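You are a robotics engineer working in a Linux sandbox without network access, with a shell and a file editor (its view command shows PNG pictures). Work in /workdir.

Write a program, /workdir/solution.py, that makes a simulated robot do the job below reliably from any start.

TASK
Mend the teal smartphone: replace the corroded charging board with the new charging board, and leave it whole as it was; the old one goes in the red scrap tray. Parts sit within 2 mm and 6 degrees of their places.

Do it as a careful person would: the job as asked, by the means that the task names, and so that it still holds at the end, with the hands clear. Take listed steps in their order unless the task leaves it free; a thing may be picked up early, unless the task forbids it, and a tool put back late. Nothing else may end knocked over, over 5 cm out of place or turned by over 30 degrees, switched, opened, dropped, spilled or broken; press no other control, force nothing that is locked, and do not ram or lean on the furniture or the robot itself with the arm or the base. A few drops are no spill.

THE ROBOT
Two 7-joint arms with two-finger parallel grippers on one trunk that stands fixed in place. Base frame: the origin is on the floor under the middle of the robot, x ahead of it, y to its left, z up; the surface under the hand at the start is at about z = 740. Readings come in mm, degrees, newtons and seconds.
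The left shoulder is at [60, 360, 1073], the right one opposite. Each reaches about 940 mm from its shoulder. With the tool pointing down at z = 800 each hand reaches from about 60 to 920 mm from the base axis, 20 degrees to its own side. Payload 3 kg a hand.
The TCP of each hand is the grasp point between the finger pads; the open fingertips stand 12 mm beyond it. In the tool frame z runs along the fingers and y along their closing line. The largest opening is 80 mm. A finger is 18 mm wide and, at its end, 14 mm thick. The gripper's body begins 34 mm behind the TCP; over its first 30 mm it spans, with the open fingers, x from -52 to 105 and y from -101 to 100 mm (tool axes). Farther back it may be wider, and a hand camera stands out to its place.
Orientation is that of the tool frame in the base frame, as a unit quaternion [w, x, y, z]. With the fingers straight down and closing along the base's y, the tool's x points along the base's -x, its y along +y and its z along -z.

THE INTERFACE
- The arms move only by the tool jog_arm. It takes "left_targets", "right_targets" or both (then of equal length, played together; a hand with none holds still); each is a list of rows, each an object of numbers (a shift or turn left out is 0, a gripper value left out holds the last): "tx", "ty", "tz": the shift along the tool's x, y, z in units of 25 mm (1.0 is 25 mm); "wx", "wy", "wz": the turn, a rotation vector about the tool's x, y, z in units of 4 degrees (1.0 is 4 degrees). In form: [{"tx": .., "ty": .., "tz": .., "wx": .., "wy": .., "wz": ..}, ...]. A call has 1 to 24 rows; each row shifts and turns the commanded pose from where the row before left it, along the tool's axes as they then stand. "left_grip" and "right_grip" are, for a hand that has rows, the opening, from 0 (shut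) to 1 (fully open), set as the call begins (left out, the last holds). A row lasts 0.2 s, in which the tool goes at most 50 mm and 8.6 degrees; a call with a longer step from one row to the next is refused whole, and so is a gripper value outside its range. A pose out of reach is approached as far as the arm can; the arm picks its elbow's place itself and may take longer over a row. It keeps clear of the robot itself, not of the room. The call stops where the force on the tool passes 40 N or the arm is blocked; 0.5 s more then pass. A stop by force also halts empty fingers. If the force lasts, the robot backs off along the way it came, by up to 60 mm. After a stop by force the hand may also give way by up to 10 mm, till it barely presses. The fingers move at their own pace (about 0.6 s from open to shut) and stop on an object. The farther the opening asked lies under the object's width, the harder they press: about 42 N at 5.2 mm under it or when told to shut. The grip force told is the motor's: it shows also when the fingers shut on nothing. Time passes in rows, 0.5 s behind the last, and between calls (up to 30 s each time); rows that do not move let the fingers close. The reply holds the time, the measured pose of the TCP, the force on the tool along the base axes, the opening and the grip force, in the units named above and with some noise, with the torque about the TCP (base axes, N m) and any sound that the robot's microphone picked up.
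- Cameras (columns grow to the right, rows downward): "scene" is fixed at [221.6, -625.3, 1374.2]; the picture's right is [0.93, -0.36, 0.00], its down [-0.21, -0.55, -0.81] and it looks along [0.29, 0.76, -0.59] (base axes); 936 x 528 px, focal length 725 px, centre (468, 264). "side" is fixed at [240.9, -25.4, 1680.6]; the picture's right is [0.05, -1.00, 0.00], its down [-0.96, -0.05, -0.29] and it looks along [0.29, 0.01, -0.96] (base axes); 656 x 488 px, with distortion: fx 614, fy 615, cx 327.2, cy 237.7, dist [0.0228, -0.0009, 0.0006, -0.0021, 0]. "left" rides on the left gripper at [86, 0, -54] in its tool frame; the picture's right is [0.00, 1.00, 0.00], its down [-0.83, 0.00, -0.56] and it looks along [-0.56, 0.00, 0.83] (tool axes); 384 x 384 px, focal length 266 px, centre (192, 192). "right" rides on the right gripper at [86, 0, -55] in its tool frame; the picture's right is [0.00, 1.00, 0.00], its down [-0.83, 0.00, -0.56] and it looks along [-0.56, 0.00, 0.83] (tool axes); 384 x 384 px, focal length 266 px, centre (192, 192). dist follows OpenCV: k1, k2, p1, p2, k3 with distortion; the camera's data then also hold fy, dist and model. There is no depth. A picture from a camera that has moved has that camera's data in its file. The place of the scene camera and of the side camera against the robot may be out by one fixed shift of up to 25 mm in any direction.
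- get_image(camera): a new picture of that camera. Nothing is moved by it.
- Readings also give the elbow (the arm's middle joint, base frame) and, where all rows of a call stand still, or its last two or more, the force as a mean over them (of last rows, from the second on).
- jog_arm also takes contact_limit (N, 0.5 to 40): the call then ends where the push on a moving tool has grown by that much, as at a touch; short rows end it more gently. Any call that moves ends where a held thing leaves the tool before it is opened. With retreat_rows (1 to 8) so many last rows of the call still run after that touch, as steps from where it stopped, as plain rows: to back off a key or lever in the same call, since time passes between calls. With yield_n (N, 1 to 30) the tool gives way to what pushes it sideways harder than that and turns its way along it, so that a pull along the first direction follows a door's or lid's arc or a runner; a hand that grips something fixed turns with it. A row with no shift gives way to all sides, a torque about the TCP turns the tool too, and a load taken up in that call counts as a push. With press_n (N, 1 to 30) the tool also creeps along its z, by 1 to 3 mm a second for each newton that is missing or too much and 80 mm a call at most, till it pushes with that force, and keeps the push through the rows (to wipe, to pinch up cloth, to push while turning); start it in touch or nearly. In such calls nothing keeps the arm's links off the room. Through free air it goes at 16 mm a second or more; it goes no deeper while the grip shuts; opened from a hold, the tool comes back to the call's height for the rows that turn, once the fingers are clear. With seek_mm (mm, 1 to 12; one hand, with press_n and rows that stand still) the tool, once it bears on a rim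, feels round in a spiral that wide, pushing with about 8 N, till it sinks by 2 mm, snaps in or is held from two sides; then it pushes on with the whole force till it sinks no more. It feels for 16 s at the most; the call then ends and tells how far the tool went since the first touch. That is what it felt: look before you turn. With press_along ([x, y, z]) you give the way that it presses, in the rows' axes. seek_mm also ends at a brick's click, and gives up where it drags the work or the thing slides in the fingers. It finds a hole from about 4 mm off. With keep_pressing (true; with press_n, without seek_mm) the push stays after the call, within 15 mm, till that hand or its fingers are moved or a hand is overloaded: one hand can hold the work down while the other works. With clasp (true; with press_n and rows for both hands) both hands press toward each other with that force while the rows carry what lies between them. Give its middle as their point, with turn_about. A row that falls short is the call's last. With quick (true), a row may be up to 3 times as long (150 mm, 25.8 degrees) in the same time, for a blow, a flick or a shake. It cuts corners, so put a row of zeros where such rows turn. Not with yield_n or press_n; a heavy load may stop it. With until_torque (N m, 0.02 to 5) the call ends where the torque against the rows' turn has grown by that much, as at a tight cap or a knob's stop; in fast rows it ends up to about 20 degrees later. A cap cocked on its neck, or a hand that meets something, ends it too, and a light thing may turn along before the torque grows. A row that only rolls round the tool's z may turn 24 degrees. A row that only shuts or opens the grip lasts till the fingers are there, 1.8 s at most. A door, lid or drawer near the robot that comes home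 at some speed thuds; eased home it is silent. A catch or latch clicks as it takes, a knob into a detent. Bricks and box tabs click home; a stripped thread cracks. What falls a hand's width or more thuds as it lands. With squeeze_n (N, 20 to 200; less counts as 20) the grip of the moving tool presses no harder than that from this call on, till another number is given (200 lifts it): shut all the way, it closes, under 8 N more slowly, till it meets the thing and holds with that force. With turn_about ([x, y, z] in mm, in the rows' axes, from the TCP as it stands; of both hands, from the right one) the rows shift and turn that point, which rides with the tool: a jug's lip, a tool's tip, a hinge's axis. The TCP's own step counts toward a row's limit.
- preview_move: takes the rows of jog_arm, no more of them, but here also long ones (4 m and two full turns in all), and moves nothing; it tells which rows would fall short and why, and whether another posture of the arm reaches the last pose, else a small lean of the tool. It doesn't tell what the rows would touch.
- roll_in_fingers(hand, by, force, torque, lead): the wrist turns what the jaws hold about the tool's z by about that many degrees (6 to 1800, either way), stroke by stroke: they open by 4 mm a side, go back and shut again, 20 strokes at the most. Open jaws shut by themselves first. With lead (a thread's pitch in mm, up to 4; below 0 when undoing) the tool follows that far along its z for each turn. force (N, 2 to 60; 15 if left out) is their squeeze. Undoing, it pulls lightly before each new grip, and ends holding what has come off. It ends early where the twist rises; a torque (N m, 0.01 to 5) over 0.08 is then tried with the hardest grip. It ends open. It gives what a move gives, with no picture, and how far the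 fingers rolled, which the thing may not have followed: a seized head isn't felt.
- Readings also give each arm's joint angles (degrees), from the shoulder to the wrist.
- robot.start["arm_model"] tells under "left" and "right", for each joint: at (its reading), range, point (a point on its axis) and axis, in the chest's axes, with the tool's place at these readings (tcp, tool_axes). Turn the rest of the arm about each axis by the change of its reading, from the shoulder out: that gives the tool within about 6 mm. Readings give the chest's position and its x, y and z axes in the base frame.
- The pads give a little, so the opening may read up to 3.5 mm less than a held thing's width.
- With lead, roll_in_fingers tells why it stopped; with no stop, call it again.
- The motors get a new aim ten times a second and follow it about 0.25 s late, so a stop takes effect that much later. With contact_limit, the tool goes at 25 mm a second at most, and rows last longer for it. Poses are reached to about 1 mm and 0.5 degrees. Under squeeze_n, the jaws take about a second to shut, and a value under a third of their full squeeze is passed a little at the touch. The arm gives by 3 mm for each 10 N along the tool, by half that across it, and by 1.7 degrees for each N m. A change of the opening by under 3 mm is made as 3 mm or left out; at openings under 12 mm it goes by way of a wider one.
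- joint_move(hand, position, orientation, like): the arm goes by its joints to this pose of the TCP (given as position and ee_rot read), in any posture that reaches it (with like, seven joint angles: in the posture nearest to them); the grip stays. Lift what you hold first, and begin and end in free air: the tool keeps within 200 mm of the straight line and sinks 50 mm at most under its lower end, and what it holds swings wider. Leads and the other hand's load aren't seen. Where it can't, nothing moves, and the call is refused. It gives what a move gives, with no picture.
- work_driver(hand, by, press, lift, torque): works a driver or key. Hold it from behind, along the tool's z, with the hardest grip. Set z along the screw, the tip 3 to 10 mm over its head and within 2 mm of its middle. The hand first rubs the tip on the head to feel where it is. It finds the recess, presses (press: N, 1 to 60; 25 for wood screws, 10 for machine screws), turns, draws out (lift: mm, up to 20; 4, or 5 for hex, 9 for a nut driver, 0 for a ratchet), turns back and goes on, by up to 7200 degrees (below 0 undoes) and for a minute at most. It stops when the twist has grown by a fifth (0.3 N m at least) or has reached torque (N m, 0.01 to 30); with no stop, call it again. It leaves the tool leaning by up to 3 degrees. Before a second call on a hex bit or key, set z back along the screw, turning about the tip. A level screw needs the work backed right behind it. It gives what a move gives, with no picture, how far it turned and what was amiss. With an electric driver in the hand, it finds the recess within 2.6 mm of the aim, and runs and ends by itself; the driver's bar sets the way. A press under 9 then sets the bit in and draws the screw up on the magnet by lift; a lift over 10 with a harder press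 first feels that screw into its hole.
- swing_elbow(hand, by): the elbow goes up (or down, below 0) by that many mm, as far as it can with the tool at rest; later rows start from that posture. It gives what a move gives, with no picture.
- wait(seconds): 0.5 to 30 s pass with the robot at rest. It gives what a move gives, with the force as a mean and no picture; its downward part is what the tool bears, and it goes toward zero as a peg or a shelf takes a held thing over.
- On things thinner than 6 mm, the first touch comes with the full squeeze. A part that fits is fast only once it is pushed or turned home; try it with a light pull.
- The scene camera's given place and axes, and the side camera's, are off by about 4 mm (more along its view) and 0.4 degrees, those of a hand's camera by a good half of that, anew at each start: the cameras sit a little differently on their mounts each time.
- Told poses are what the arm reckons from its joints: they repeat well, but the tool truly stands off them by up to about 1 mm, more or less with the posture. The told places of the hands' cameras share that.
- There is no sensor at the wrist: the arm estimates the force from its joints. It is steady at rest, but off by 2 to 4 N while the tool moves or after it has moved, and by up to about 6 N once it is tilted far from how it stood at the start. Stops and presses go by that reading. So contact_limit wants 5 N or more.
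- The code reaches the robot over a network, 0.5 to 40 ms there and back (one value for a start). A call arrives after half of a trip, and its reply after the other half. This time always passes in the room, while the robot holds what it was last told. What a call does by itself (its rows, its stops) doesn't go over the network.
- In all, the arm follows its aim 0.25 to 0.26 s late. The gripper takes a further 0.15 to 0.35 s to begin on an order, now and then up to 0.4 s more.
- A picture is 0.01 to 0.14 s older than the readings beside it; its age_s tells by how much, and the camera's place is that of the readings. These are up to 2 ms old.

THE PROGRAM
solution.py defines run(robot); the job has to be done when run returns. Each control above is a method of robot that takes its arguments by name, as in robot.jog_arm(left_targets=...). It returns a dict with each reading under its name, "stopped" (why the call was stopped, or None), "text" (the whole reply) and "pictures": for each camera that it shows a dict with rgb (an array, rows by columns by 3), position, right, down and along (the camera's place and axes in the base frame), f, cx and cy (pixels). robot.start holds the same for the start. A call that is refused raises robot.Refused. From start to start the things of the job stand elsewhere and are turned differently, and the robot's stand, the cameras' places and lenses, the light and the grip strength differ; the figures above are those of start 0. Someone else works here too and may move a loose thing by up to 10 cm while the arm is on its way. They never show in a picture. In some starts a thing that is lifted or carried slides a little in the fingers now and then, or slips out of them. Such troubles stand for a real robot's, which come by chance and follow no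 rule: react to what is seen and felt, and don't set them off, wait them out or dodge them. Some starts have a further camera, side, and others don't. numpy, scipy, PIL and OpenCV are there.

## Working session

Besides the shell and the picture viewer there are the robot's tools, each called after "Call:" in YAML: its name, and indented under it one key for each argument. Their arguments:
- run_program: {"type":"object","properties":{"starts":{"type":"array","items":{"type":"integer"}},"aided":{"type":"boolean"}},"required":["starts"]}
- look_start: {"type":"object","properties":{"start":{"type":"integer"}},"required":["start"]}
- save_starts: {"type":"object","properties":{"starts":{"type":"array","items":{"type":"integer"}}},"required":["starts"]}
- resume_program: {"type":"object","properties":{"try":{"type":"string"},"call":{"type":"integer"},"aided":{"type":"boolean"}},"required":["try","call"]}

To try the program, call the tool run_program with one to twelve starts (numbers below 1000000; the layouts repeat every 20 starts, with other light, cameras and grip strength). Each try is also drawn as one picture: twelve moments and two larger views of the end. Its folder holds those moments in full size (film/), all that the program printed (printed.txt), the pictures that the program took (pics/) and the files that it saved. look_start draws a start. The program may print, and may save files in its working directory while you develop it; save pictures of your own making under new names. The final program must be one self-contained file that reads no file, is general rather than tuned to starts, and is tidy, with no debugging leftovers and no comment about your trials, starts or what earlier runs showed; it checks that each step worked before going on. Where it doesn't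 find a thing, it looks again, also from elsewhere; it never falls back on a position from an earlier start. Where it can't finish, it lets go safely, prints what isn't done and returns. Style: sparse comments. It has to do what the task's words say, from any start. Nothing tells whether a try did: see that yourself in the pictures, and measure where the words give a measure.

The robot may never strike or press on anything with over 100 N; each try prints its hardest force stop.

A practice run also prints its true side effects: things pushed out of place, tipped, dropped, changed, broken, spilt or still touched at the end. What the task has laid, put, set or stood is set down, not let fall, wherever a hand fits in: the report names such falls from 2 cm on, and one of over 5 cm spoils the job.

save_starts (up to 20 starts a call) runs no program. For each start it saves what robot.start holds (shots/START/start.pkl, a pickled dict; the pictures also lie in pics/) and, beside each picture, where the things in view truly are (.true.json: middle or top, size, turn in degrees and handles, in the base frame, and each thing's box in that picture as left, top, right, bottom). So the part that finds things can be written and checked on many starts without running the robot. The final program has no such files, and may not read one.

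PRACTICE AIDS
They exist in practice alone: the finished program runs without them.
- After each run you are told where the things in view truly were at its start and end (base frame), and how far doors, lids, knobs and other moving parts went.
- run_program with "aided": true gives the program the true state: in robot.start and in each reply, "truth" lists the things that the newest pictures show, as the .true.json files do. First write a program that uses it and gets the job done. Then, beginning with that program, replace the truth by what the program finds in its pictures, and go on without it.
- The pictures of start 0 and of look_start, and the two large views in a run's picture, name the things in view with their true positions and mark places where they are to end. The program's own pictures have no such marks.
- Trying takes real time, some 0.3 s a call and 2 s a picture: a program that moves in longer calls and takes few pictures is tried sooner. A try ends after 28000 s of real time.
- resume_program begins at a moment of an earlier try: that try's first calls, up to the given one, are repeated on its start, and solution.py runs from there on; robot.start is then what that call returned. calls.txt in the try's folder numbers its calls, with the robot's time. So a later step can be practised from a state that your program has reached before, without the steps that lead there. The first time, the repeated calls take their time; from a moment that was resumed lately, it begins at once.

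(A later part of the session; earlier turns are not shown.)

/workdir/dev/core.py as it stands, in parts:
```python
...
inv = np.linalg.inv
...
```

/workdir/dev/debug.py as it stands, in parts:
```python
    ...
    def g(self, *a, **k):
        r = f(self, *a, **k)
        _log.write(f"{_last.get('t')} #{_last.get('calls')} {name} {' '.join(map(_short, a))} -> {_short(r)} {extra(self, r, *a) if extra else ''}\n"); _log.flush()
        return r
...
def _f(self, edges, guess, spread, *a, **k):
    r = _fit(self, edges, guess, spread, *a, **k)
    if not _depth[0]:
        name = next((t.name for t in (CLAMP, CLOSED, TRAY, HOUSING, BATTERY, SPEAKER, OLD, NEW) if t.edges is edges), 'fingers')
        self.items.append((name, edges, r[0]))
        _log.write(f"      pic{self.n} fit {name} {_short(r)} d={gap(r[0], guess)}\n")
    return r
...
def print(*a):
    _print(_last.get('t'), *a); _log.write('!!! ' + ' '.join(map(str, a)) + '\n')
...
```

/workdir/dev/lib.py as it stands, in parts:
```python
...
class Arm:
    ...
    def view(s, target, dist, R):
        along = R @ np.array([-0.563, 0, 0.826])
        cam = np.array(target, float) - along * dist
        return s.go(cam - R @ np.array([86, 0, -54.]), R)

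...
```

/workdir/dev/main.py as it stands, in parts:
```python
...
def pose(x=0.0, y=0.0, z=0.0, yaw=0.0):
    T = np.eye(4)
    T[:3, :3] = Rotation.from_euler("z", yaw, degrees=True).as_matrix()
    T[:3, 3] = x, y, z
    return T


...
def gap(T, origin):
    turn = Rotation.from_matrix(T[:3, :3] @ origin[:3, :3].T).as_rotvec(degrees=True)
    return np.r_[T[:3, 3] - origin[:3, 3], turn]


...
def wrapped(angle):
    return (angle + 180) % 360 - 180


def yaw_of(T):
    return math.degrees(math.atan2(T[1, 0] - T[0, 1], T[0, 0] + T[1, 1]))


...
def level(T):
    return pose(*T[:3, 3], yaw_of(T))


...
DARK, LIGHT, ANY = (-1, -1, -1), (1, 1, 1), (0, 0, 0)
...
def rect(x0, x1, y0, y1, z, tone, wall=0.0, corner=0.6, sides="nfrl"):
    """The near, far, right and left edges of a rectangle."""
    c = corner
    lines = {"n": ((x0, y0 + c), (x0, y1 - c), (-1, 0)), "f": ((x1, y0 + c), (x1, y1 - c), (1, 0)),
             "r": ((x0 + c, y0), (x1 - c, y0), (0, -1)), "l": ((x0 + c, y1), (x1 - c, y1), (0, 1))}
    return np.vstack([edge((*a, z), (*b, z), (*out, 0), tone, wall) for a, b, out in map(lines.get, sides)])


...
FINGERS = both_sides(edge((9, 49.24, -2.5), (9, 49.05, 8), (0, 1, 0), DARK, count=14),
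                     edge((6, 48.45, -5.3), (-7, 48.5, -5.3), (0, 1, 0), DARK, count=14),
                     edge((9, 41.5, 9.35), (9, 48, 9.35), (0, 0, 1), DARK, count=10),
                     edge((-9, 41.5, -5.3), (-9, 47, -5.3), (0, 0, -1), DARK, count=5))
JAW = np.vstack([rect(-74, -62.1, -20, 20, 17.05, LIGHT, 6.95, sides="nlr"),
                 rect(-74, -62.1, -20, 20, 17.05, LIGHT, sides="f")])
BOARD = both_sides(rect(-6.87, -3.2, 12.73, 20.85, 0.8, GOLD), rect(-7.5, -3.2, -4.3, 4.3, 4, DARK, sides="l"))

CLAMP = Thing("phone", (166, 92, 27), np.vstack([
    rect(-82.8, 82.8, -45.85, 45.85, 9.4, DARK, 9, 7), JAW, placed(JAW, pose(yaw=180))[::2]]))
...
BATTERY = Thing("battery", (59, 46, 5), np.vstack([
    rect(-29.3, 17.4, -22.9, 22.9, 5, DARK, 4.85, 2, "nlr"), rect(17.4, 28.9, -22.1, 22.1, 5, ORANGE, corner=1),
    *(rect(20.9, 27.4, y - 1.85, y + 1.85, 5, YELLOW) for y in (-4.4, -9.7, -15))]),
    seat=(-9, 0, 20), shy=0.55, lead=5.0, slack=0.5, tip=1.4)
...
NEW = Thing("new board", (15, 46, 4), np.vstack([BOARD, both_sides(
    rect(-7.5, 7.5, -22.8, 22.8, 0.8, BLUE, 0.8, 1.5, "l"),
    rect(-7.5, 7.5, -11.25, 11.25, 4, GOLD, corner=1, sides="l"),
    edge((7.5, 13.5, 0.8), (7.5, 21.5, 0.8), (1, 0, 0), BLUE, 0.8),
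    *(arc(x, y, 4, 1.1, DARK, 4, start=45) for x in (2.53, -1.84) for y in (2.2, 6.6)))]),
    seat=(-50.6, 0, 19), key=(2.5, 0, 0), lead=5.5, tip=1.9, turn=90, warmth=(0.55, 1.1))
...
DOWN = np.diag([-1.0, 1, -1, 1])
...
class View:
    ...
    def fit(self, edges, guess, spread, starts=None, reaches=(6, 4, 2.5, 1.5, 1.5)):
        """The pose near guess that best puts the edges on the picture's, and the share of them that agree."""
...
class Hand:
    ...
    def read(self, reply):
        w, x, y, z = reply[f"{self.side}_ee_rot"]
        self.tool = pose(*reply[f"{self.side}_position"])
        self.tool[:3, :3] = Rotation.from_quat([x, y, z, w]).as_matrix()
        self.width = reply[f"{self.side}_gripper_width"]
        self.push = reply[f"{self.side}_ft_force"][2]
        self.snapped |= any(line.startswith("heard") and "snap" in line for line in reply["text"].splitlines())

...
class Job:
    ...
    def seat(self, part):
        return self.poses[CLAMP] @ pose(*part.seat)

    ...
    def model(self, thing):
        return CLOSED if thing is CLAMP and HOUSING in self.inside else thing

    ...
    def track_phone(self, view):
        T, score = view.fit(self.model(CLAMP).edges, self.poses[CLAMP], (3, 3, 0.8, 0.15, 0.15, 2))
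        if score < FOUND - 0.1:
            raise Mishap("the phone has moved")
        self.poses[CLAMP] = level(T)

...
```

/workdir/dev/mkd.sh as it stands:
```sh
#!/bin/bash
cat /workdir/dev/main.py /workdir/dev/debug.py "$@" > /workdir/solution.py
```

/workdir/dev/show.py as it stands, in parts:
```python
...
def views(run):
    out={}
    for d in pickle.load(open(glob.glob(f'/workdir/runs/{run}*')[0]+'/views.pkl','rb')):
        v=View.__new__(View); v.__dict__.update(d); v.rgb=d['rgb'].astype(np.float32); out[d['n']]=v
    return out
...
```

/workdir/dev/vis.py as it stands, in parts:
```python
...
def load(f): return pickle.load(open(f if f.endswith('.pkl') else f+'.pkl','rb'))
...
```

View /workdir/pics/z.png

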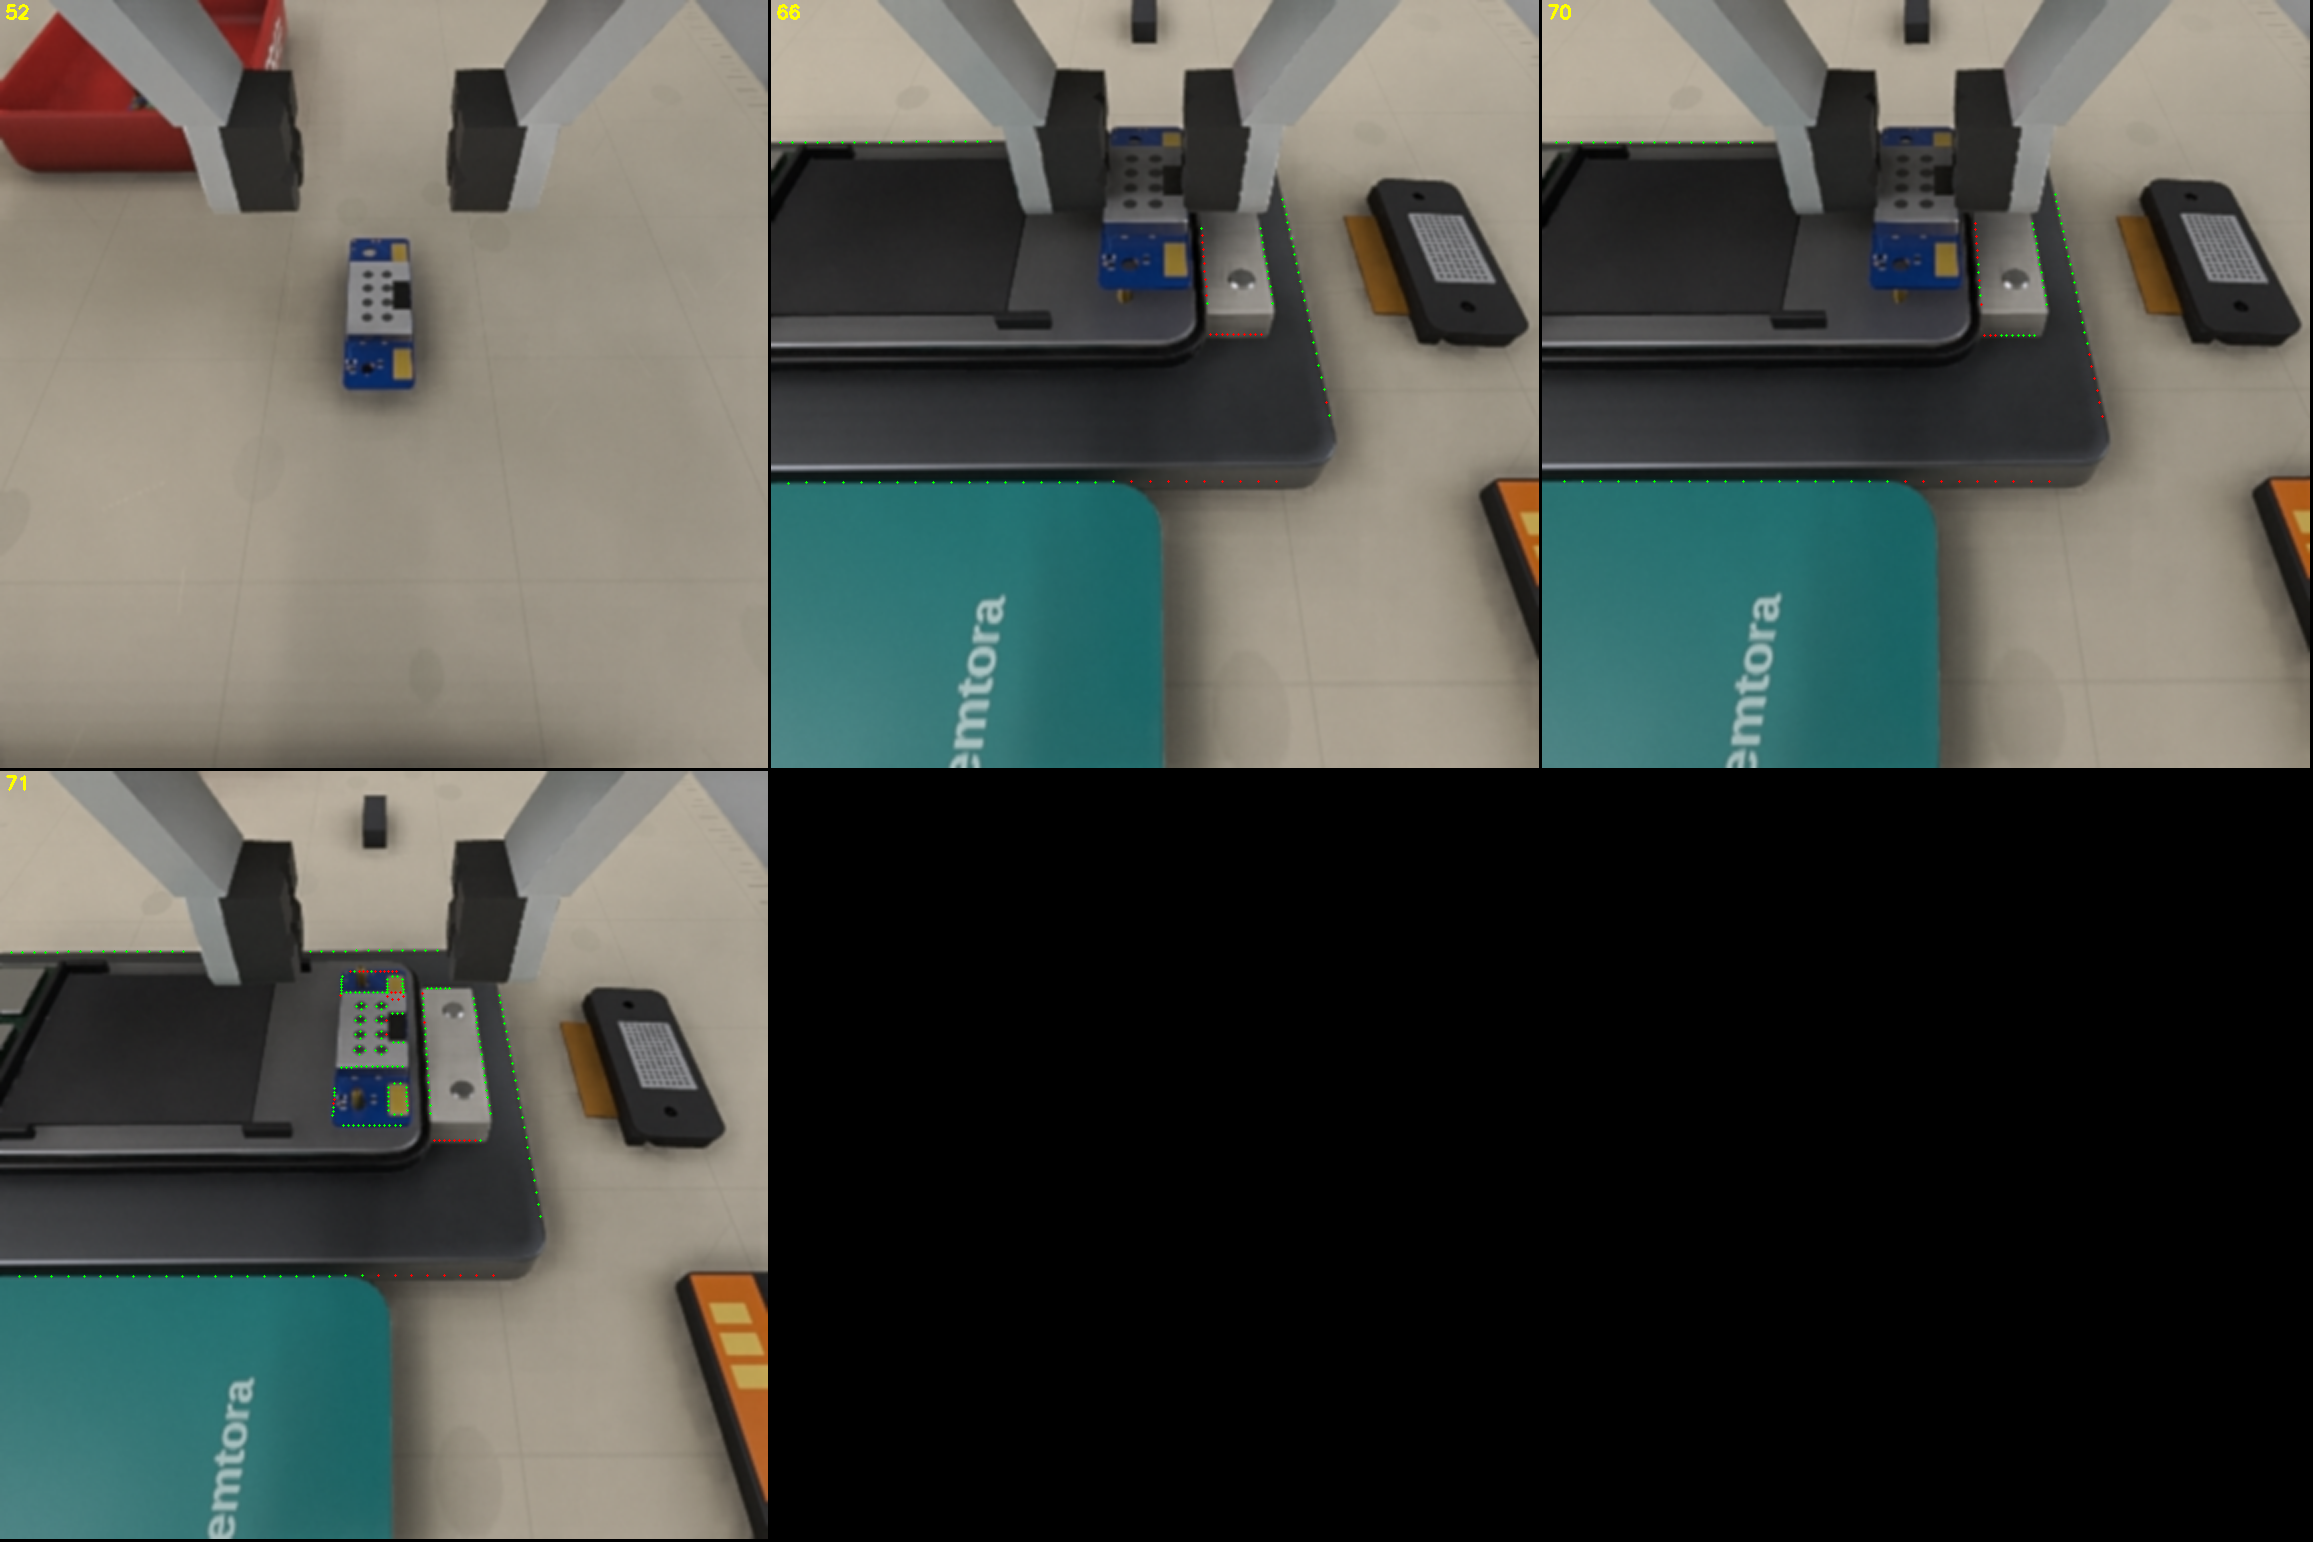

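```bash
cd /workdir/dev; cat > t9.py <<'E'
import sys,glob,pickle,numpy as np
from multiprocessing import Pool
from main import *
def mk(d):
    v=View.__new__(View); v.rgb=d['rgb'].astype(np.float32); v.T=d['T']; v.tool=d['tool']; v.f=d['f']; v.centre=d['centre']; v.hidden=d['hidden']; return v
jt=rect(-74,-62.1,-20,20,17.05,LIGHT,sides="n"); jf=rect(-74,-62.1,-20,20,17.05,LIGHT,sides="f")
ja=rect(-74,-62.1,-20,20,17.05,LIGHT)
jany=rect(-74,-62.1,-20,20,17.05,ANY)
bt=rect(-82.8,82.8,-45.85,45.85,9.4,ANY,0,7,"n")
ba=rect(-82.8,82.8,-45.85,45.85,9.4,ANY,0,7)
V={'base':[], 'all':[jt,bt,jf], 'ja':[ja], 'ja+bt':[ja,bt],'ja+ba':[ja,ba],'jany+ba':[jany,ba]}
def one(f):
    out=[];prev=None
    for d in pickle.load(open(f,'rb')):
        for name,edges,T in d['items']:
            if name!='phone': continue
            if d['tool'][2,3]<830 and prev is not None:
                v=mk(d); g=prev
                sp=(3,3,0.8,0.15,0.15,2); r={}
                for k,x in V.items():
                    e=np.vstack([edges,*x])
                    r[k,1]=v.fit(e,g,sp)
                    r[k,3]=v.fit(e,g,sp,[g@pose(x) for x in (0,-2,2)])
                side=abs(wrapped(yaw_of(d['tool']@DOWN)))>45
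                out.append((f[8:19],d['n'],r,side,[(n,T2) for n,_,T2 in d['items'] if n in('new board','battery')]))
            prev=level(T)
    return out
with Pool(8) as p: R=p.map(one,sorted(glob.glob('../runs/03[1-4]_start*/views.pkl')))
pickle.dump(R,open('t9.pkl','wb'))
np.set_printoptions(precision=2,suppress=True,linewidth=200)
for key in R[0][0][2]:
    print(key)
    for side in (False,True):
        E=[];S=[];B=[];D=[]
        for run in R:
            run=[r for r in run if r[3]==side]
            P=np.array([np.median([x[0][:2,3] for x in r[2].values()],0) for r in run])
            for i,r in enumerate(run):
                ref=np.median(P[max(0,i-4):i+5],0); E.append(r[2][key][0][:2,3]-ref); S.append(r[2][key][1]); D.append(gap(r[2][key][0],r[2]['base',1][0]))
                for n,T in r[4]: B.append((inv(level(r[2][key][0]))@T)[:2,3]-(NEW if n=='new board' else BATTERY).seat[:2])
        E=np.abs(E); print('   side' if side else '  front',len(E),'rms',np.sqrt((E**2).mean(0)),'>.7',(E>0.7).sum(0),'sc',np.percentile(S,[0,5,50]),'seat',np.mean(B,0),np.std(B,0),'shift',np.median(D,0)[:3])
E
time python3 t9.py | head -90; python3 - <<'E'
import pickle,numpy as np
np.set_printoptions(precision=2,suppress=True,linewidth=200)
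for run in pickle.load(open('/workdir/dev/t9.pkl','rb')):
    for r in run:
        if r[0]=='034_start56' and r[3]: print(r[1],np.array([x[0][1,3] for k,x in r[2].items() if k[1]==1]))
E
```

```text
('base', 1)
  front 444 rms [0.36 0.25] >.7 [22 11] sc [0.61 0.67 0.86] seat [0.03 0.03] [0.25 0.2 ] shift [0. 0. 0.]
   side 157 rms [0.13 0.17] >.7 [0 0] sc [0.74 0.77 0.99] seat [ 0.13 -0.07] [0.25 0.32] shift [0. 0. 0.]
('base', 3)
  front 444 rms [0.3  0.25] >.7 [16 10] sc [0.61 0.73 0.87] seat [0.03 0.03] [0.25 0.2 ] shift [0. 0. 0.]
   side 157 rms [0.13 0.17] >.7 [0 0] sc [0.74 0.78 0.99] seat [ 0.13 -0.07] [0.25 0.32] shift [0. 0. 0.]
('all', 1)
  front 444 rms [0.17 0.25] >.7 [ 2 11] sc [0.63 0.76 0.86] seat [0.02 0.04] [0.25 0.2 ] shift [-0.02 -0.01 -0.01]
   side 157 rms [0.13 0.17] >.7 [0 1] sc [0.79 0.82 0.99] seat [ 0.13 -0.07] [0.25 0.32] shift [ 0. -0. -0.]
('all', 3)
  front 444 rms [0.17 0.25] >.7 [ 2 11] sc [0.64 0.76 0.86] seat [0.02 0.04] [0.26 0.2 ] shift [-0.02 -0.01 -0.01]
   side 157 rms [0.13 0.17] >.7 [0 1] sc [0.79 0.83 0.99] seat [ 0.13 -0.07] [0.25 0.32] shift [ 0. -0.  0.]
('ja', 1)
  front 444 rms [0.18 0.24] >.7 [ 4 10] sc [0.6  0.78 0.87] seat [0.04 0.03] [0.24 0.2 ] shift [-0.01 -0.   -0.02]
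   side 157 rms [0.13 0.23] >.7 [0 1] sc [0.73 0.79 0.98] seat [ 0.15 -0.07] [0.25 0.32] shift [-0.02 -0.04 -0.07]
('ja', 3)
  front 444 rms [0.17 0.24] >.7 [ 2 10] sc [0.65 0.78 0.87] seat [0.04 0.03] [0.24 0.2 ] shift [-0.01 -0.   -0.02]
   side 157 rms [0.13 0.23] >.7 [0 1] sc [0.73 0.79 0.98] seat [ 0.15 -0.07] [0.25 0.32] shift [-0.02 -0.04 -0.07]
('ja+bt', 1)
  front 444 rms [0.17 0.25] >.7 [ 2 11] sc [0.66 0.77 0.87] seat [0.01 0.04] [0.25 0.2 ] shift [-0.   -0.01 -0.03]
   side 157 rms [0.14 0.23] >.7 [0 1] sc [0.72 0.78 0.98] seat [ 0.15 -0.07] [0.25 0.32] shift [-0.02 -0.03 -0.06]
('ja+bt', 3)
  front 444 rms [0.17 0.25] >.7 [ 2 11] sc [0.66 0.78 0.87] seat [0.01 0.04] [0.26 0.2 ] shift [-0.   -0.01 -0.03]
   side 157 rms [0.14 0.23] >.7 [0 1] sc [0.72 0.78 0.98] seat [ 0.15 -0.07] [0.25 0.32] shift [-0.02 -0.03 -0.06]
('ja+ba', 1)
  front 444 rms [0.17 0.24] >.7 [ 2 11] sc [0.68 0.77 0.86] seat [0.01 0.05] [0.25 0.2 ] shift [-0.01 -0.02 -0.03]
   side 157 rms [0.15 0.55] >.7 [ 0 14] sc [0.74 0.86 0.96] seat [ 0.15 -0.08] [0.25 0.39] shift [-0.03 -0.08 -0.07]
('ja+ba', 3)
  front 444 rms [0.17 0.24] >.7 [ 2 11] sc [0.68 0.78 0.86] seat [0.01 0.05] [0.25 0.2 ] shift [-0.01 -0.02 -0.03]
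   side 157 rms [0.16 0.58] >.7 [ 0 15] sc [0.74 0.87 0.96] seat [ 0.15 -0.08] [0.25 0.39] shift [-0.03 -0.08 -0.07]
('jany+ba', 1)
  front 444 rms [0.19 0.25] >.7 [ 5 14] sc [0.66 0.77 0.86] seat [0.01 0.05] [0.25 0.2 ] shift [ 0.   -0.02 -0.03]
   side 157 rms [0.15 0.55] >.7 [ 0 14] sc [0.74 0.86 0.96] seat [ 0.15 -0.08] [0.25 0.39] shift [-0.03 -0.08 -0.07]
('jany+ba', 3)
  front 444 rms [0.17 0.24] >.7 [ 2 11] sc [0.7  0.78 0.86] seat [0.01 0.05] [0.26 0.2 ] shift [ 0.   -0.02 -0.03]
   side 157 rms [0.16 0.58] >.7 [ 0 15] sc [0.74 0.86 0.96] seat [ 0.15 -0.08] [0.25 0.39] shift [-0.03 -0.08 -0.07]
37 [136.92 137.07 138.86 138.87 138.75 138.75]
54 [136.78 136.89 136.69 136.83 138.81 138.81]
55 [136.73 136.85 136.55 136.59 138.88 138.88]
57 [136.59 136.77 136.54 136.57 138.64 138.64]
58 [136.4  136.62 136.29 136.34 138.64 138.64]
59 [136.47 136.59 136.37 136.39 137.42 137.42]
61 [136.81 136.98 136.81 136.89 138.57 138.56]
62 [136.3  136.59 136.24 136.29 138.59 138.59]
63 [136.39 136.61 136.31 136.32 137.46 137.47]
65 [136.52 136.75 136.46 136.51 138.53 138.53]
66 [136.12 136.33 136.09 136.12 138.43 138.43]
67 [136.28 136.54 136.18 136.19 137.39 137.39]
69 [136.56 136.77 136.55 136.58 137.13 137.13]
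70 [136.34 136.68 136.33 136.35 137.59 137.64]
71 [137.12 137.24 137.11 137.16 138.66 138.66]
real	0m50.692s
user	1m38.007s
sys	0m0.914s
```

```bash
cd /workdir; python3 - <<'E'
p='dev/main.py'; s=open(p).read()
def rep(a,b):
    global s
    assert s.count(a)==1,(s.count(a),a)
    s=s.replace(a,b)
rep('''JAW = np.vstack([rect(-74, -62.1, -20, 20, 17.05, LIGHT, 6.95, sides="nlr"),
                 rect(-74, -62.1, -20, 20, 17.05, LIGHT, sides="f")])
''','''JAW = np.vstack([rect(-74, -62.1, -20, 20, 17.05, LIGHT, 6.95, sides="nlr"),
                 rect(-74, -62.1, -20, 20, 17.05, LIGHT, sides="f")])
CLAMP_TOPS = np.vstack([rect(-74, -62.1, -20, 20, 17.05, LIGHT), rect(-82.8, 82.8, -45.85, 45.85, 9.4, ANY, corner=7)])
''')
rep('''        T, score = view.fit(self.model(CLAMP).edges, self.poses[CLAMP], (3, 3, 0.8, 0.15, 0.15, 2))
''','''        edges = np.vstack([self.model(CLAMP).edges, CLAMP_TOPS])  # up close, a wall shows its top and its foot
        T, score = view.fit(edges, self.poses[CLAMP], (3, 3, 0.8, 0.15, 0.15, 2))
''')
open(p,'w').write(s)
p='dev/debug.py'; s=open(p).read()
rep("if t.edges is edges), 'fingers')","if t.edges is edges), 'fingers' if edges is FINGERS else 'phone')")
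open(p,'w').write(s)
E
awk 'length>120' dev/main.py; cp dev/main.py dev/main_035.py; bash dev/mkd.sh; sed -n 81,192p runs/034_start52/log.txt | grep -v " measure \|fit corr" | cut -c1-130 | head -50
```

```text
INJECT corroded board f=0.17 at (549.3,110.5,792.1 y-90.2 t0.1)
!!! slipped; trying again
106.0 #98 recover  -> None 
      pic23 find scrap tray [(614.9,10.4,744.4 y-31.8 t0.0) 0.99]
108.9 #100 locate scrap tray -> (614.9,10.4,744.4 y-31.8 t0.0) 
      pic24 find phone [(579.7,141.3,746.6 y179.9 t0.0) 0.91]
110.3 #102 locate phone -> (579.7,141.3,746.6 y-0.1 t0.0) 
      pic25 find scrap tray [(614.9,10.5,744.7 y-31.7 t0.0) 0.98]
111.8 #104 locate scrap tray -> (614.9,10.5,744.7 y-31.7 t0.0) 
      pic27 find corroded board [(484.9,144.8,763.4 y100.9 t0.1) 0.33]
      pic28 find corroded board [(457.3,190.5,752.4 y179.9 t0.1) 0.54]
      pic29 find corroded board [(450.0,180.6,754.8 y-90.6 t0.5) 0.60]
      pic28 find corroded board [(456.0,189.4,759.2 y179.7 t0.2) 0.50]
      pic30 find corroded board [(457.6,199.9,756.2 y179.9 t0.6) 0.46]
      pic31 find corroded board [(551.8,93.7,750.6 y-21.5 t0.1) 0.59]
      pic32 find corroded board [(546.9,90.7,756.7 y-4.1 t0.8) 0.60]
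      lean score 0.93
      pic33 find corroded board [(561.0,98.4,748.8 y91.7 t0.2) 0.41]
      lean score 0.85
141.2 #120 locate corroded board -> (546.6,95.6,757.7 y0.8 t28.6) 
145.9 #122 free_spot corroded board [] -> (489.5,41.4,746.6 y-0.1 t0.0) 
      pic35 find corroded board [(509.1,137.3,753.1 y-0.4 t0.0) 0.51]
      pic36 find corroded board [(550.8,96.2,749.9 y-13.4 t0.1) 0.66]
      pic37 find corroded board [(552.0,94.2,750.2 y91.3 t0.1) 0.49]
      pic36 find corroded board [(543.4,95.3,765.1 y-13.2 t0.1) 0.63]
      pic38 find corroded board [(543.4,95.3,765.1 y-13.2 t0.0) 0.00]
      pic39 find corroded board [(457.1,190.5,751.2 y179.6 t0.1) 0.55]
      pic40 find corroded board [(446.9,192.6,751.6 y-0.1 t0.4) 0.41]
      pic39 find corroded board [(454.2,189.2,759.6 y179.3 t0.3) 0.50]
      pic41 find corroded board [(448.7,185.9,759.9 y-91.1 t0.7) 0.60]
      pic42 find corroded board [(548.8,93.3,748.4 y-4.7 t0.0) 0.55]
      pic43 find corroded board [(500.0,126.9,739.0 y0.2 t0.5) 0.50]
      pic42 find corroded board [(694.3,154.6,767.3 y1.0 t0.1) 0.50]
      pic44 find corroded board [(694.3,154.6,767.3 y1.0 t0.0) 0.00]
      pic45 find corroded board [(552.0,95.6,748.1 y-14.9 t0.2) 0.73]
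      pic46 find corroded board [(555.3,97.8,746.0 y-89.5 t0.1) 0.41]
      pic45 find corroded board [(540.4,87.9,765.4 y-15.5 t0.3) 0.70]
      pic47 find corroded board [(505.3,137.4,750.0 y-0.2 t0.4) 0.58]
      pic48 find corroded board [(548.6,96.8,747.9 y-3.6 t0.1) 0.79]
      pic49 find corroded board [(499.9,134.9,739.5 y-0.0 t0.5) 0.49]
      pic48 find corroded board [(545.4,89.7,766.1 y-3.3 t0.1) 0.72]
      pic50 find corroded board [(560.7,104.8,760.9 y-77.5 t0.2) 0.35]
      pic51 find corroded board [(456.6,193.5,753.0 y179.8 t0.3) 0.53]
      pic52 find corroded board [(449.8,179.4,754.4 y-90.5 t0.4) 0.59]
      pic51 find corroded board [(453.9,196.8,760.9 y-179.8 t0.6) 0.52]
      pic53 find corroded board [(448.0,192.2,763.3 y-97.8 t0.4) 0.53]
      pic54 find corroded board [(620.0,311.0,749.6 y0.0 t0.0) 0.00]
      pic54 find corroded board [(620.0,311.0,766.6 y0.0 t0.0) 0.00]
      pic55 find corroded board [(604.7,-21.6,748.1 y-120.7 t0.2) 0.66]
      pic56 find corroded board [(591.9,-27.3,747.3 y-121.2 t0.0) 0.38]
```

Call:
run_program:
  starts: [72,73,74,75,76,77,78,79,80,81,82,83]

```text
start 72: the program ran to its end; ended at 380 s after 394 calls; force stops 0; side effects: none; picture: runs/035_start72/film.png
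truly, at the start (base frame, mm): new charging board middle [530.0, 5.0, 755.0], turned -90.0 degrees; teal housing middle [580.0, 140.0, 768.0], turned -90.0 degrees; mend scrap top [614.0, 10.0, 750.0], turned -32.0 degrees; clamped smartphone middle [580.0, 140.0, 758.0], turned -90.0 degrees; cream job board middle [550.0, 140.0, 759.0], turned -90.0 degrees; smartphone leaflet middle [847.0, 185.0, 873.0], turned -94.0 degrees; red scrap tray middle [614.0, 10.0, 756.0], turned -32.0 degrees
truly, at the end (base frame, mm): new charging board middle [530.0, 141.0, 767.0], turned -90.0 degrees; teal housing middle [581.0, 141.0, 768.0], turned -90.0 degrees; corroded charging board middle [625.0, 11.0, 752.0], turned -88.0 degrees; mend scrap top [622.0, 11.0, 750.0], turned -30.0 degrees
373.1 The phone is mended.
sounds ['pop', 'pop', 'snap', 'snap']

start 73: the program ran to its end; ended at 320 s after 301 calls; force stops 0; side effects: none; picture: runs/035_start73/film.png
truly, at the start (base frame, mm): new charging board middle [630.0, 55.0, 755.0], turned -90.0 degrees; teal housing middle [680.0, 190.0, 768.0], turned -90.0 degrees; mend scrap top [705.0, -55.0, 750.0], turned -90.0 degrees; red scrap tray middle [705.0, -55.0, 756.0], turned -90.0 degrees; cream job board middle [650.0, 190.0, 759.0], turned -90.0 degrees; clamped smartphone middle [680.0, 190.0, 758.0], turned -90.0 degrees
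truly, at the end (base frame, mm): new charging board middle [631.0, 189.0, 767.0], turned -90.0 degrees; teal housing middle [681.0, 189.0, 768.0], turned -91.0 degrees; corroded charging board middle [707.0, -55.0, 752.0], turned -114.0 degrees; mend scrap top [705.0, -55.0, 750.0], turned -90.0 degrees
117.7 the corroded board slipped out; trying again
311.6 The phone is mended.
sounds ['pop', 'pop', 'snap', 'snap']

start 74: the program ran to its end; ended at 372 s after 363 calls; force stops 0; side effects: none; picture: runs/035_start74/film.png
truly, at the start (base frame, mm): new charging board middle [630.0, -95.0, 755.0], turned -90.0 degrees; teal housing middle [680.0, 40.0, 768.0], turned -90.0 degrees; mend scrap top [714.0, -120.0, 750.0], turned -76.0 degrees; cream job board middle [650.0, 40.0, 759.0], turned -90.0 degrees; clamped smartphone middle [680.0, 40.0, 758.0], turned -90.0 degrees; red scrap tray middle [714.0, -120.0, 756.0], turned -76.0 degrees
truly, at the end (base frame, mm): new charging board middle [630.0, 41.0, 767.0], turned -90.0 degrees; teal housing middle [680.0, 41.0, 768.0], turned -90.0 degrees; corroded charging board middle [714.0, -119.0, 752.0], turned -91.0 degrees; mend scrap top [714.0, -120.0, 750.0], turned -76.0 degrees
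58.6 the battery slipped out; trying again
131.9 the corroded board slipped out; trying again
364.8 The phone is mended.
sounds ['pop', 'pop', 'snap', 'snap']

start 75: the program ran to its end; ended at 282 s after 279 calls; force stops 0; side effects: none; picture: runs/035_start75/film.png
truly, at the start (base frame, mm): new charging board middle [580.0, 55.0, 755.0], turned -90.0 degrees; teal housing middle [630.0, 190.0, 768.0], turned -90.0 degrees; mend scrap top [655.0, -55.0, 750.0], turned -90.0 degrees; red scrap tray middle [655.0, -55.0, 756.0], turned -90.0 degrees; cream job board middle [600.0, 190.0, 759.0], turned -90.0 degrees; clamped smartphone middle [630.0, 190.0, 758.0], turned -90.0 degrees
truly, at the end (base frame, mm): new charging board middle [580.0, 189.0, 767.0], turned -90.0 degrees; teal housing middle [630.0, 189.0, 768.0], turned -90.0 degrees; corroded charging board middle [658.0, -55.0, 752.0], turned -90.0 degrees; mend scrap top [655.0, -55.0, 750.0], turned -90.0 degrees; cream job board middle [600.0, 190.0, 759.0], turned -90.0 degrees
274.6 The phone is mended.
sounds ['pop', 'pop', 'snap', 'snap']

start 76: the program ran to its end; ended at 290 s after 284 calls; force stops 0; side effects: none; picture: runs/035_start76/film.png
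truly, at the start (base frame, mm): new charging board middle [530.0, 5.0, 755.0], turned -90.0 degrees; teal housing middle [580.0, 140.0, 768.0], turned -90.0 degrees; mend scrap top [605.0, -105.0, 750.0], turned -90.0 degrees; red scrap tray middle [605.0, -105.0, 756.0], turned -90.0 degrees; clamped smartphone middle [580.0, 140.0, 758.0], turned -90.0 degrees; cream job board middle [550.0, 140.0, 759.0], turned -90.0 degrees; smartphone leaflet middle [845.0, 188.0, 873.0], turned -91.0 degrees
truly, at the end (base frame, mm): new charging board middle [530.0, 139.0, 767.0], turned -90.0 degrees; teal housing middle [580.0, 140.0, 768.0], turned -90.0 degrees; corroded charging board middle [606.0, -106.0, 752.0], turned -90.0 degrees; mend scrap top [605.0, -105.0, 750.0], turned -90.0 degrees
281.5 The phone is mended.
sounds ['pop', 'pop', 'snap', 'snap']

start 77: the program ran to its end; ended at 262 s after 246 calls; force stops 1, the hardest at 40 N; side effects: none; picture: runs/035_start77/film.png
truly, at the start (base frame, mm): new charging board middle [530.0, 55.0, 755.0], turned -90.0 degrees; teal housing middle [580.0, 190.0, 768.0], turned -90.0 degrees; mend scrap top [605.0, -55.0, 750.0], turned -90.0 degrees; red scrap tray middle [605.0, -55.0, 756.0], turned -90.0 degrees; cream job board middle [550.0, 190.0, 759.0], turned -90.0 degrees; clamped smartphone middle [580.0, 190.0, 758.0], turned -90.0 degrees
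truly, at the end (base frame, mm): new charging board middle [530.0, 190.0, 767.0], turned -90.0 degrees; teal housing middle [580.0, 190.0, 768.0], turned -90.0 degrees; corroded charging board middle [607.0, -56.0, 752.0], turned -90.0 degrees; mend scrap top [605.0, -55.0, 750.0], turned -90.0 degrees; cream job board middle [550.0, 190.0, 759.0], turned -90.0 degrees; clamped smartphone middle [580.0, 190.0, 758.0], turned -90.0 degrees
254.4 The phone is mended.
sounds ['pop', 'pop', 'snap', 'snap']

start 78: the program ran to its end; ended at 264 s after 241 calls; force stops 0; side effects: none; picture: runs/035_start78/film.png
truly, at the start (base frame, mm): new charging board middle [580.0, -95.0, 755.0], turned -90.0 degrees; teal housing middle [630.0, 40.0, 768.0], turned -90.0 degrees; mend scrap top [667.0, -109.0, 750.0], turned -147.0 degrees; red scrap tray middle [667.0, -109.0, 756.0], turned -147.0 degrees; cream job board middle [600.0, 40.0, 759.0], turned -90.0 degrees; clamped smartphone middle [630.0, 40.0, 758.0], turned -90.0 degrees
truly, at the end (base frame, mm): new charging board middle [580.0, 40.0, 767.0], turned -90.0 degrees; teal housing middle [630.0, 40.0, 768.0], turned -90.0 degrees; corroded charging board middle [674.0, -114.0, 752.0], turned -92.0 degrees; mend scrap top [673.0, -113.0, 750.0], turned -149.0 degrees
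255.5 The phone is mended.
sounds ['pop', 'pop', 'snap', 'snap']

start 79: the program ran to its end; ended at 294 s after 293 calls; force stops 0; side effects: none; picture: runs/035_start79/film.png
truly, at the start (base frame, mm): new charging board middle [480.0, -45.0, 755.0], turned -90.0 degrees; teal housing middle [530.0, 90.0, 768.0], turned -90.0 degrees; mend scrap top [563.0, -84.0, 750.0], turned 111.0 degrees; red scrap tray middle [563.0, -84.0, 756.0], turned 111.0 degrees; clamped smartphone middle [530.0, 90.0, 758.0], turned -90.0 degrees; cream job board middle [500.0, 90.0, 759.0], turned -90.0 degrees; smartphone leaflet middle [807.0, 91.0, 873.0], turned -84.0 degrees
truly, at the end (base frame, mm): new charging board middle [480.0, 90.0, 767.0], turned -90.0 degrees; teal housing middle [530.0, 90.0, 768.0], turned -90.0 degrees; corroded charging board middle [562.0, -84.0, 752.0], turned -90.0 degrees; mend scrap top [563.0, -84.0, 750.0], turned 111.0 degrees; white usb lead middle [587.0, 703.0, 742.0]
286.9 The phone is mended.
sounds ['pop', 'pop', 'snap', 'snap']

start 80: the program ran to its end; ended at 259 s after 245 calls; force stops 1, the hardest at 40 N; side effects: none; picture: runs/035_start80/film.png
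truly, at the start (base frame, mm): new charging board middle [480.0, -95.0, 755.0], turned -90.0 degrees; teal housing middle [530.0, 40.0, 768.0], turned -90.0 degrees; mend scrap top [555.0, -205.0, 750.0], turned -90.0 degrees; red scrap tray middle [555.0, -205.0, 756.0], turned -90.0 degrees; smartphone leaflet middle [813.0, 42.0, 873.0], turned -96.0 degrees; clamped smartphone middle [530.0, 40.0, 758.0], turned -90.0 degrees; cream job board middle [500.0, 40.0, 759.0], turned -90.0 degrees
truly, at the end (base frame, mm): new charging board middle [480.0, 40.0, 767.0], turned -90.0 degrees; teal housing middle [530.0, 40.0, 768.0], turned -90.0 degrees; corroded charging board middle [554.0, -205.0, 752.0], turned -90.0 degrees; mend scrap top [555.0, -205.0, 750.0], turned -90.0 degrees; white usb lead middle [587.0, 653.0, 742.0]; red scrap tray middle [555.0, -205.0, 756.0], turned -90.0 degrees
250.8 The phone is mended.
sounds ['pop', 'pop', 'snap', 'snap']

start 81: the program ran to its end; ended at 340 s after 339 calls; force stops 1, the hardest at 40 N; side effects: none; picture: runs/035_start81/film.png
truly, at the start (base frame, mm): new charging board middle [480.0, -45.0, 755.0], turned -90.0 degrees; teal housing middle [530.0, 90.0, 768.0], turned -90.0 degrees; mend scrap top [557.0, -50.0, 750.0], turned -5.0 degrees; clamped smartphone middle [530.0, 90.0, 758.0], turned -90.0 degrees; cream job board middle [500.0, 90.0, 759.0], turned -90.0 degrees; red scrap tray middle [557.0, -50.0, 756.0], turned -5.0 degrees; smartphone leaflet middle [807.0, 103.0, 873.0], turned -95.0 degrees
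truly, at the end (base frame, mm): new charging board middle [480.0, 89.0, 767.0], turned -90.0 degrees; teal housing middle [530.0, 90.0, 768.0], turned -90.0 degrees; corroded charging board middle [557.0, -49.0, 752.0], turned -90.0 degrees; mend scrap top [557.0, -50.0, 750.0], turned -5.0 degrees; white usb lead middle [587.0, 703.0, 742.0]
51.1 the battery slipped out; trying again
242.7 the battery slipped out; trying again
332.9 The phone is mended.
sounds ['pop', 'pop', 'snap', 'snap']

start 82: the program ran to its end; ended at 254 s after 249 calls; force stops 0; side effects: none; picture: runs/035_start82/film.png
truly, at the start (base frame, mm): new charging board middle [430.0, 5.0, 755.0], turned -90.0 degrees; teal housing middle [480.0, 140.0, 768.0], turned -90.0 degrees; mend scrap top [505.0, -105.0, 750.0], turned -90.0 degrees; red scrap tray middle [505.0, -105.0, 756.0], turned -90.0 degrees; clamped smartphone middle [480.0, 140.0, 758.0], turned -90.0 degrees; cream job board middle [450.0, 140.0, 759.0], turned -90.0 degrees; smartphone leaflet middle [735.0, 37.0, 873.0], turned -88.0 degrees
truly, at the end (base frame, mm): new charging board middle [430.0, 141.0, 767.0], turned -90.0 degrees; teal housing middle [480.0, 141.0, 768.0], turned -90.0 degrees; corroded charging board middle [505.0, -106.0, 752.0], turned -90.0 degrees; mend scrap top [505.0, -105.0, 750.0], turned -90.0 degrees; clamped smartphone middle [480.0, 141.0, 758.0], turned -90.0 degrees; cream job board middle [450.0, 140.0, 759.0], turned -90.0 degrees; white usb lead middle [537.0, 753.0, 742.0]
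246.6 The phone is mended.
sounds ['pop', 'pop', 'snap', 'snap']

start 83: the program ran to its end; ended at 285 s after 289 calls; force stops 0; side effects: none; picture: runs/035_start83/film.png
truly, at the start (base frame, mm): new charging board middle [580.0, -45.0, 755.0], turned -90.0 degrees; teal housing middle [630.0, 90.0, 768.0], turned -90.0 degrees; mend scrap top [601.0, -140.0, 750.0], turned -109.0 degrees; red scrap tray middle [601.0, -140.0, 756.0], turned -109.0 degrees; clamped smartphone middle [630.0, 90.0, 758.0], turned -90.0 degrees; cream job board middle [600.0, 90.0, 759.0], turned -90.0 degrees; smartphone leaflet middle [886.0, 157.0, 873.0], turned -91.0 degrees
truly, at the end (base frame, mm): new charging board middle [580.0, 90.0, 767.0], turned -90.0 degrees; teal housing middle [630.0, 90.0, 768.0], turned -90.0 degrees; corroded charging board middle [600.0, -139.0, 752.0], turned -90.0 degrees; mend scrap top [601.0, -140.0, 750.0], turned -109.0 degrees
277.8 The phone is mended.
sounds ['pop', 'pop', 'snap', 'snap']
```

```bash
cd /workdir; for s in 77 80 81; do echo == $s; grep -B3 -A2 "passed its" runs/035_start$s/log.txt | cut -c1-150; done; python3 - <<'E'
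import glob,re,collections
d=collections.defaultdict(list)
for f in sorted(glob.glob('runs/035_start*/log.txt')):
    cur=None;seq=collections.defaultdict(list)
    for l in open(f):
        m=re.search(r' align (new board|speaker|battery|housing)',l)
        if m: cur=m.group(1); continue
        m=re.search(r' lower \S+ -> (\S+) F=(\S+)',l)
        if m and cur: seq[cur].append(round(float(m.group(1))-1,1)); cur=None
    for k,v in seq.items(): d[k].append((f[5:16],v))
for k,v in d.items():
    print(k,len(v),'single:',sorted(x[0] for _,x in v if len(x)==1),'multi:',[(n,x) for n,x in v if len(x)>1])
E
grep -h "fit phone" runs/035_start*/log.txt | sed -E 's/.*\) ([0-9.]+)\].*/\1/' | sort -n | head -5 | tr '\n' ' '
```

```text
== 77
187.9 #175 align speaker (0.2,0.1,13.2 y-0.1 t3.3) [0 0] -> 778.89 
190.5 #177 lower 777.89 -> 1.21 F=9.3
194.5    ['heard: snap'] stopped=None z=778.1 F=[-6.9, 1.9, 18.8] w=49.0
195.2    [] stopped=stopped in row 1 (left hand): the force on the tool passed its limit at 40 N (the readings are from after the stop); the commanded
195.2 #181 press  -> None z=777.8 F=2.8
197.6 #183 install speaker -> None 
== 80
234.7 #229 lower 777.06 -> 2.04 F=4.9
240.0    ['heard: snap'] stopped=None z=777.7 F=[-4.4, 3.5, 21.7] w=59.2
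242.2 #234 press  -> None z=778.0 F=-0.7
243.1    [] stopped=stopped in row 1 (left hand): the force on the tool passed its limit at 40 N (the readings are from after the stop); the commanded
244.0 #236 install housing -> None 
      pic54 find scrap tray [(555.5,-205.4,745.2 y-90.0 t0.0) 0.87]
== 81
      pic38 fit phone [(530.0,90.3,746.0 y0.2 t0.0) 0.94] d=[ 0.24  0.    0.21 -0.01  0.    0.02]
184.0 #174 align new board (0.9,-0.0,13.0 y-90.0 t0.3) [0 0] -> 778.01 
185.8 #175 lower 777.01 -> 1.29 F=5.5
186.7    [] stopped=stopped in row 1 (left hand): the force on the tool passed its limit at 40 N (the readings are from after the stop); the commanded
      pic39 fit phone [(529.6,90.0,745.9 y0.2 t0.1) 0.97] d=[-0.32 -0.3  -0.16  0.03  0.05  0.02]
      pic39 fit new board [(478.9,89.5,764.9 y0.2 t0.0) 0.90] d=[-0.14 -0.27  0.01 -0.01  0.01  0.  ]
new board 12 single: [-0.3, -0.2, -0.2, -0.2, -0.0, -0.0, -0.0, 0.0, 0.1, 0.3, 0.4, 0.4] multi: []
speaker 12 single: [-0.1, -0.1, 0.2, 0.3, 0.4, 0.6, 0.6, 0.6, 0.6, 0.7, 0.9, 1.3] multi: []
battery 12 single: [-0.8, -0.8, -0.5, -0.5, -0.4, -0.4, -0.3, -0.2, -0.1] multi: [('035_start72', [1.8, -0.5]), ('035_start74', [0.8, 1.0, 2.8, 2.7, -0.2]), ('035_start79', [2.1, -0.1])]
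housing 12 single: [0.4, 0.5, 0.6, 0.6, 0.7, 0.7, 0.9, 1.0, 1.1, 1.1, 1.1, 1.2] multi: []
0.68 0.71 0.73 0.74 0.75 
```

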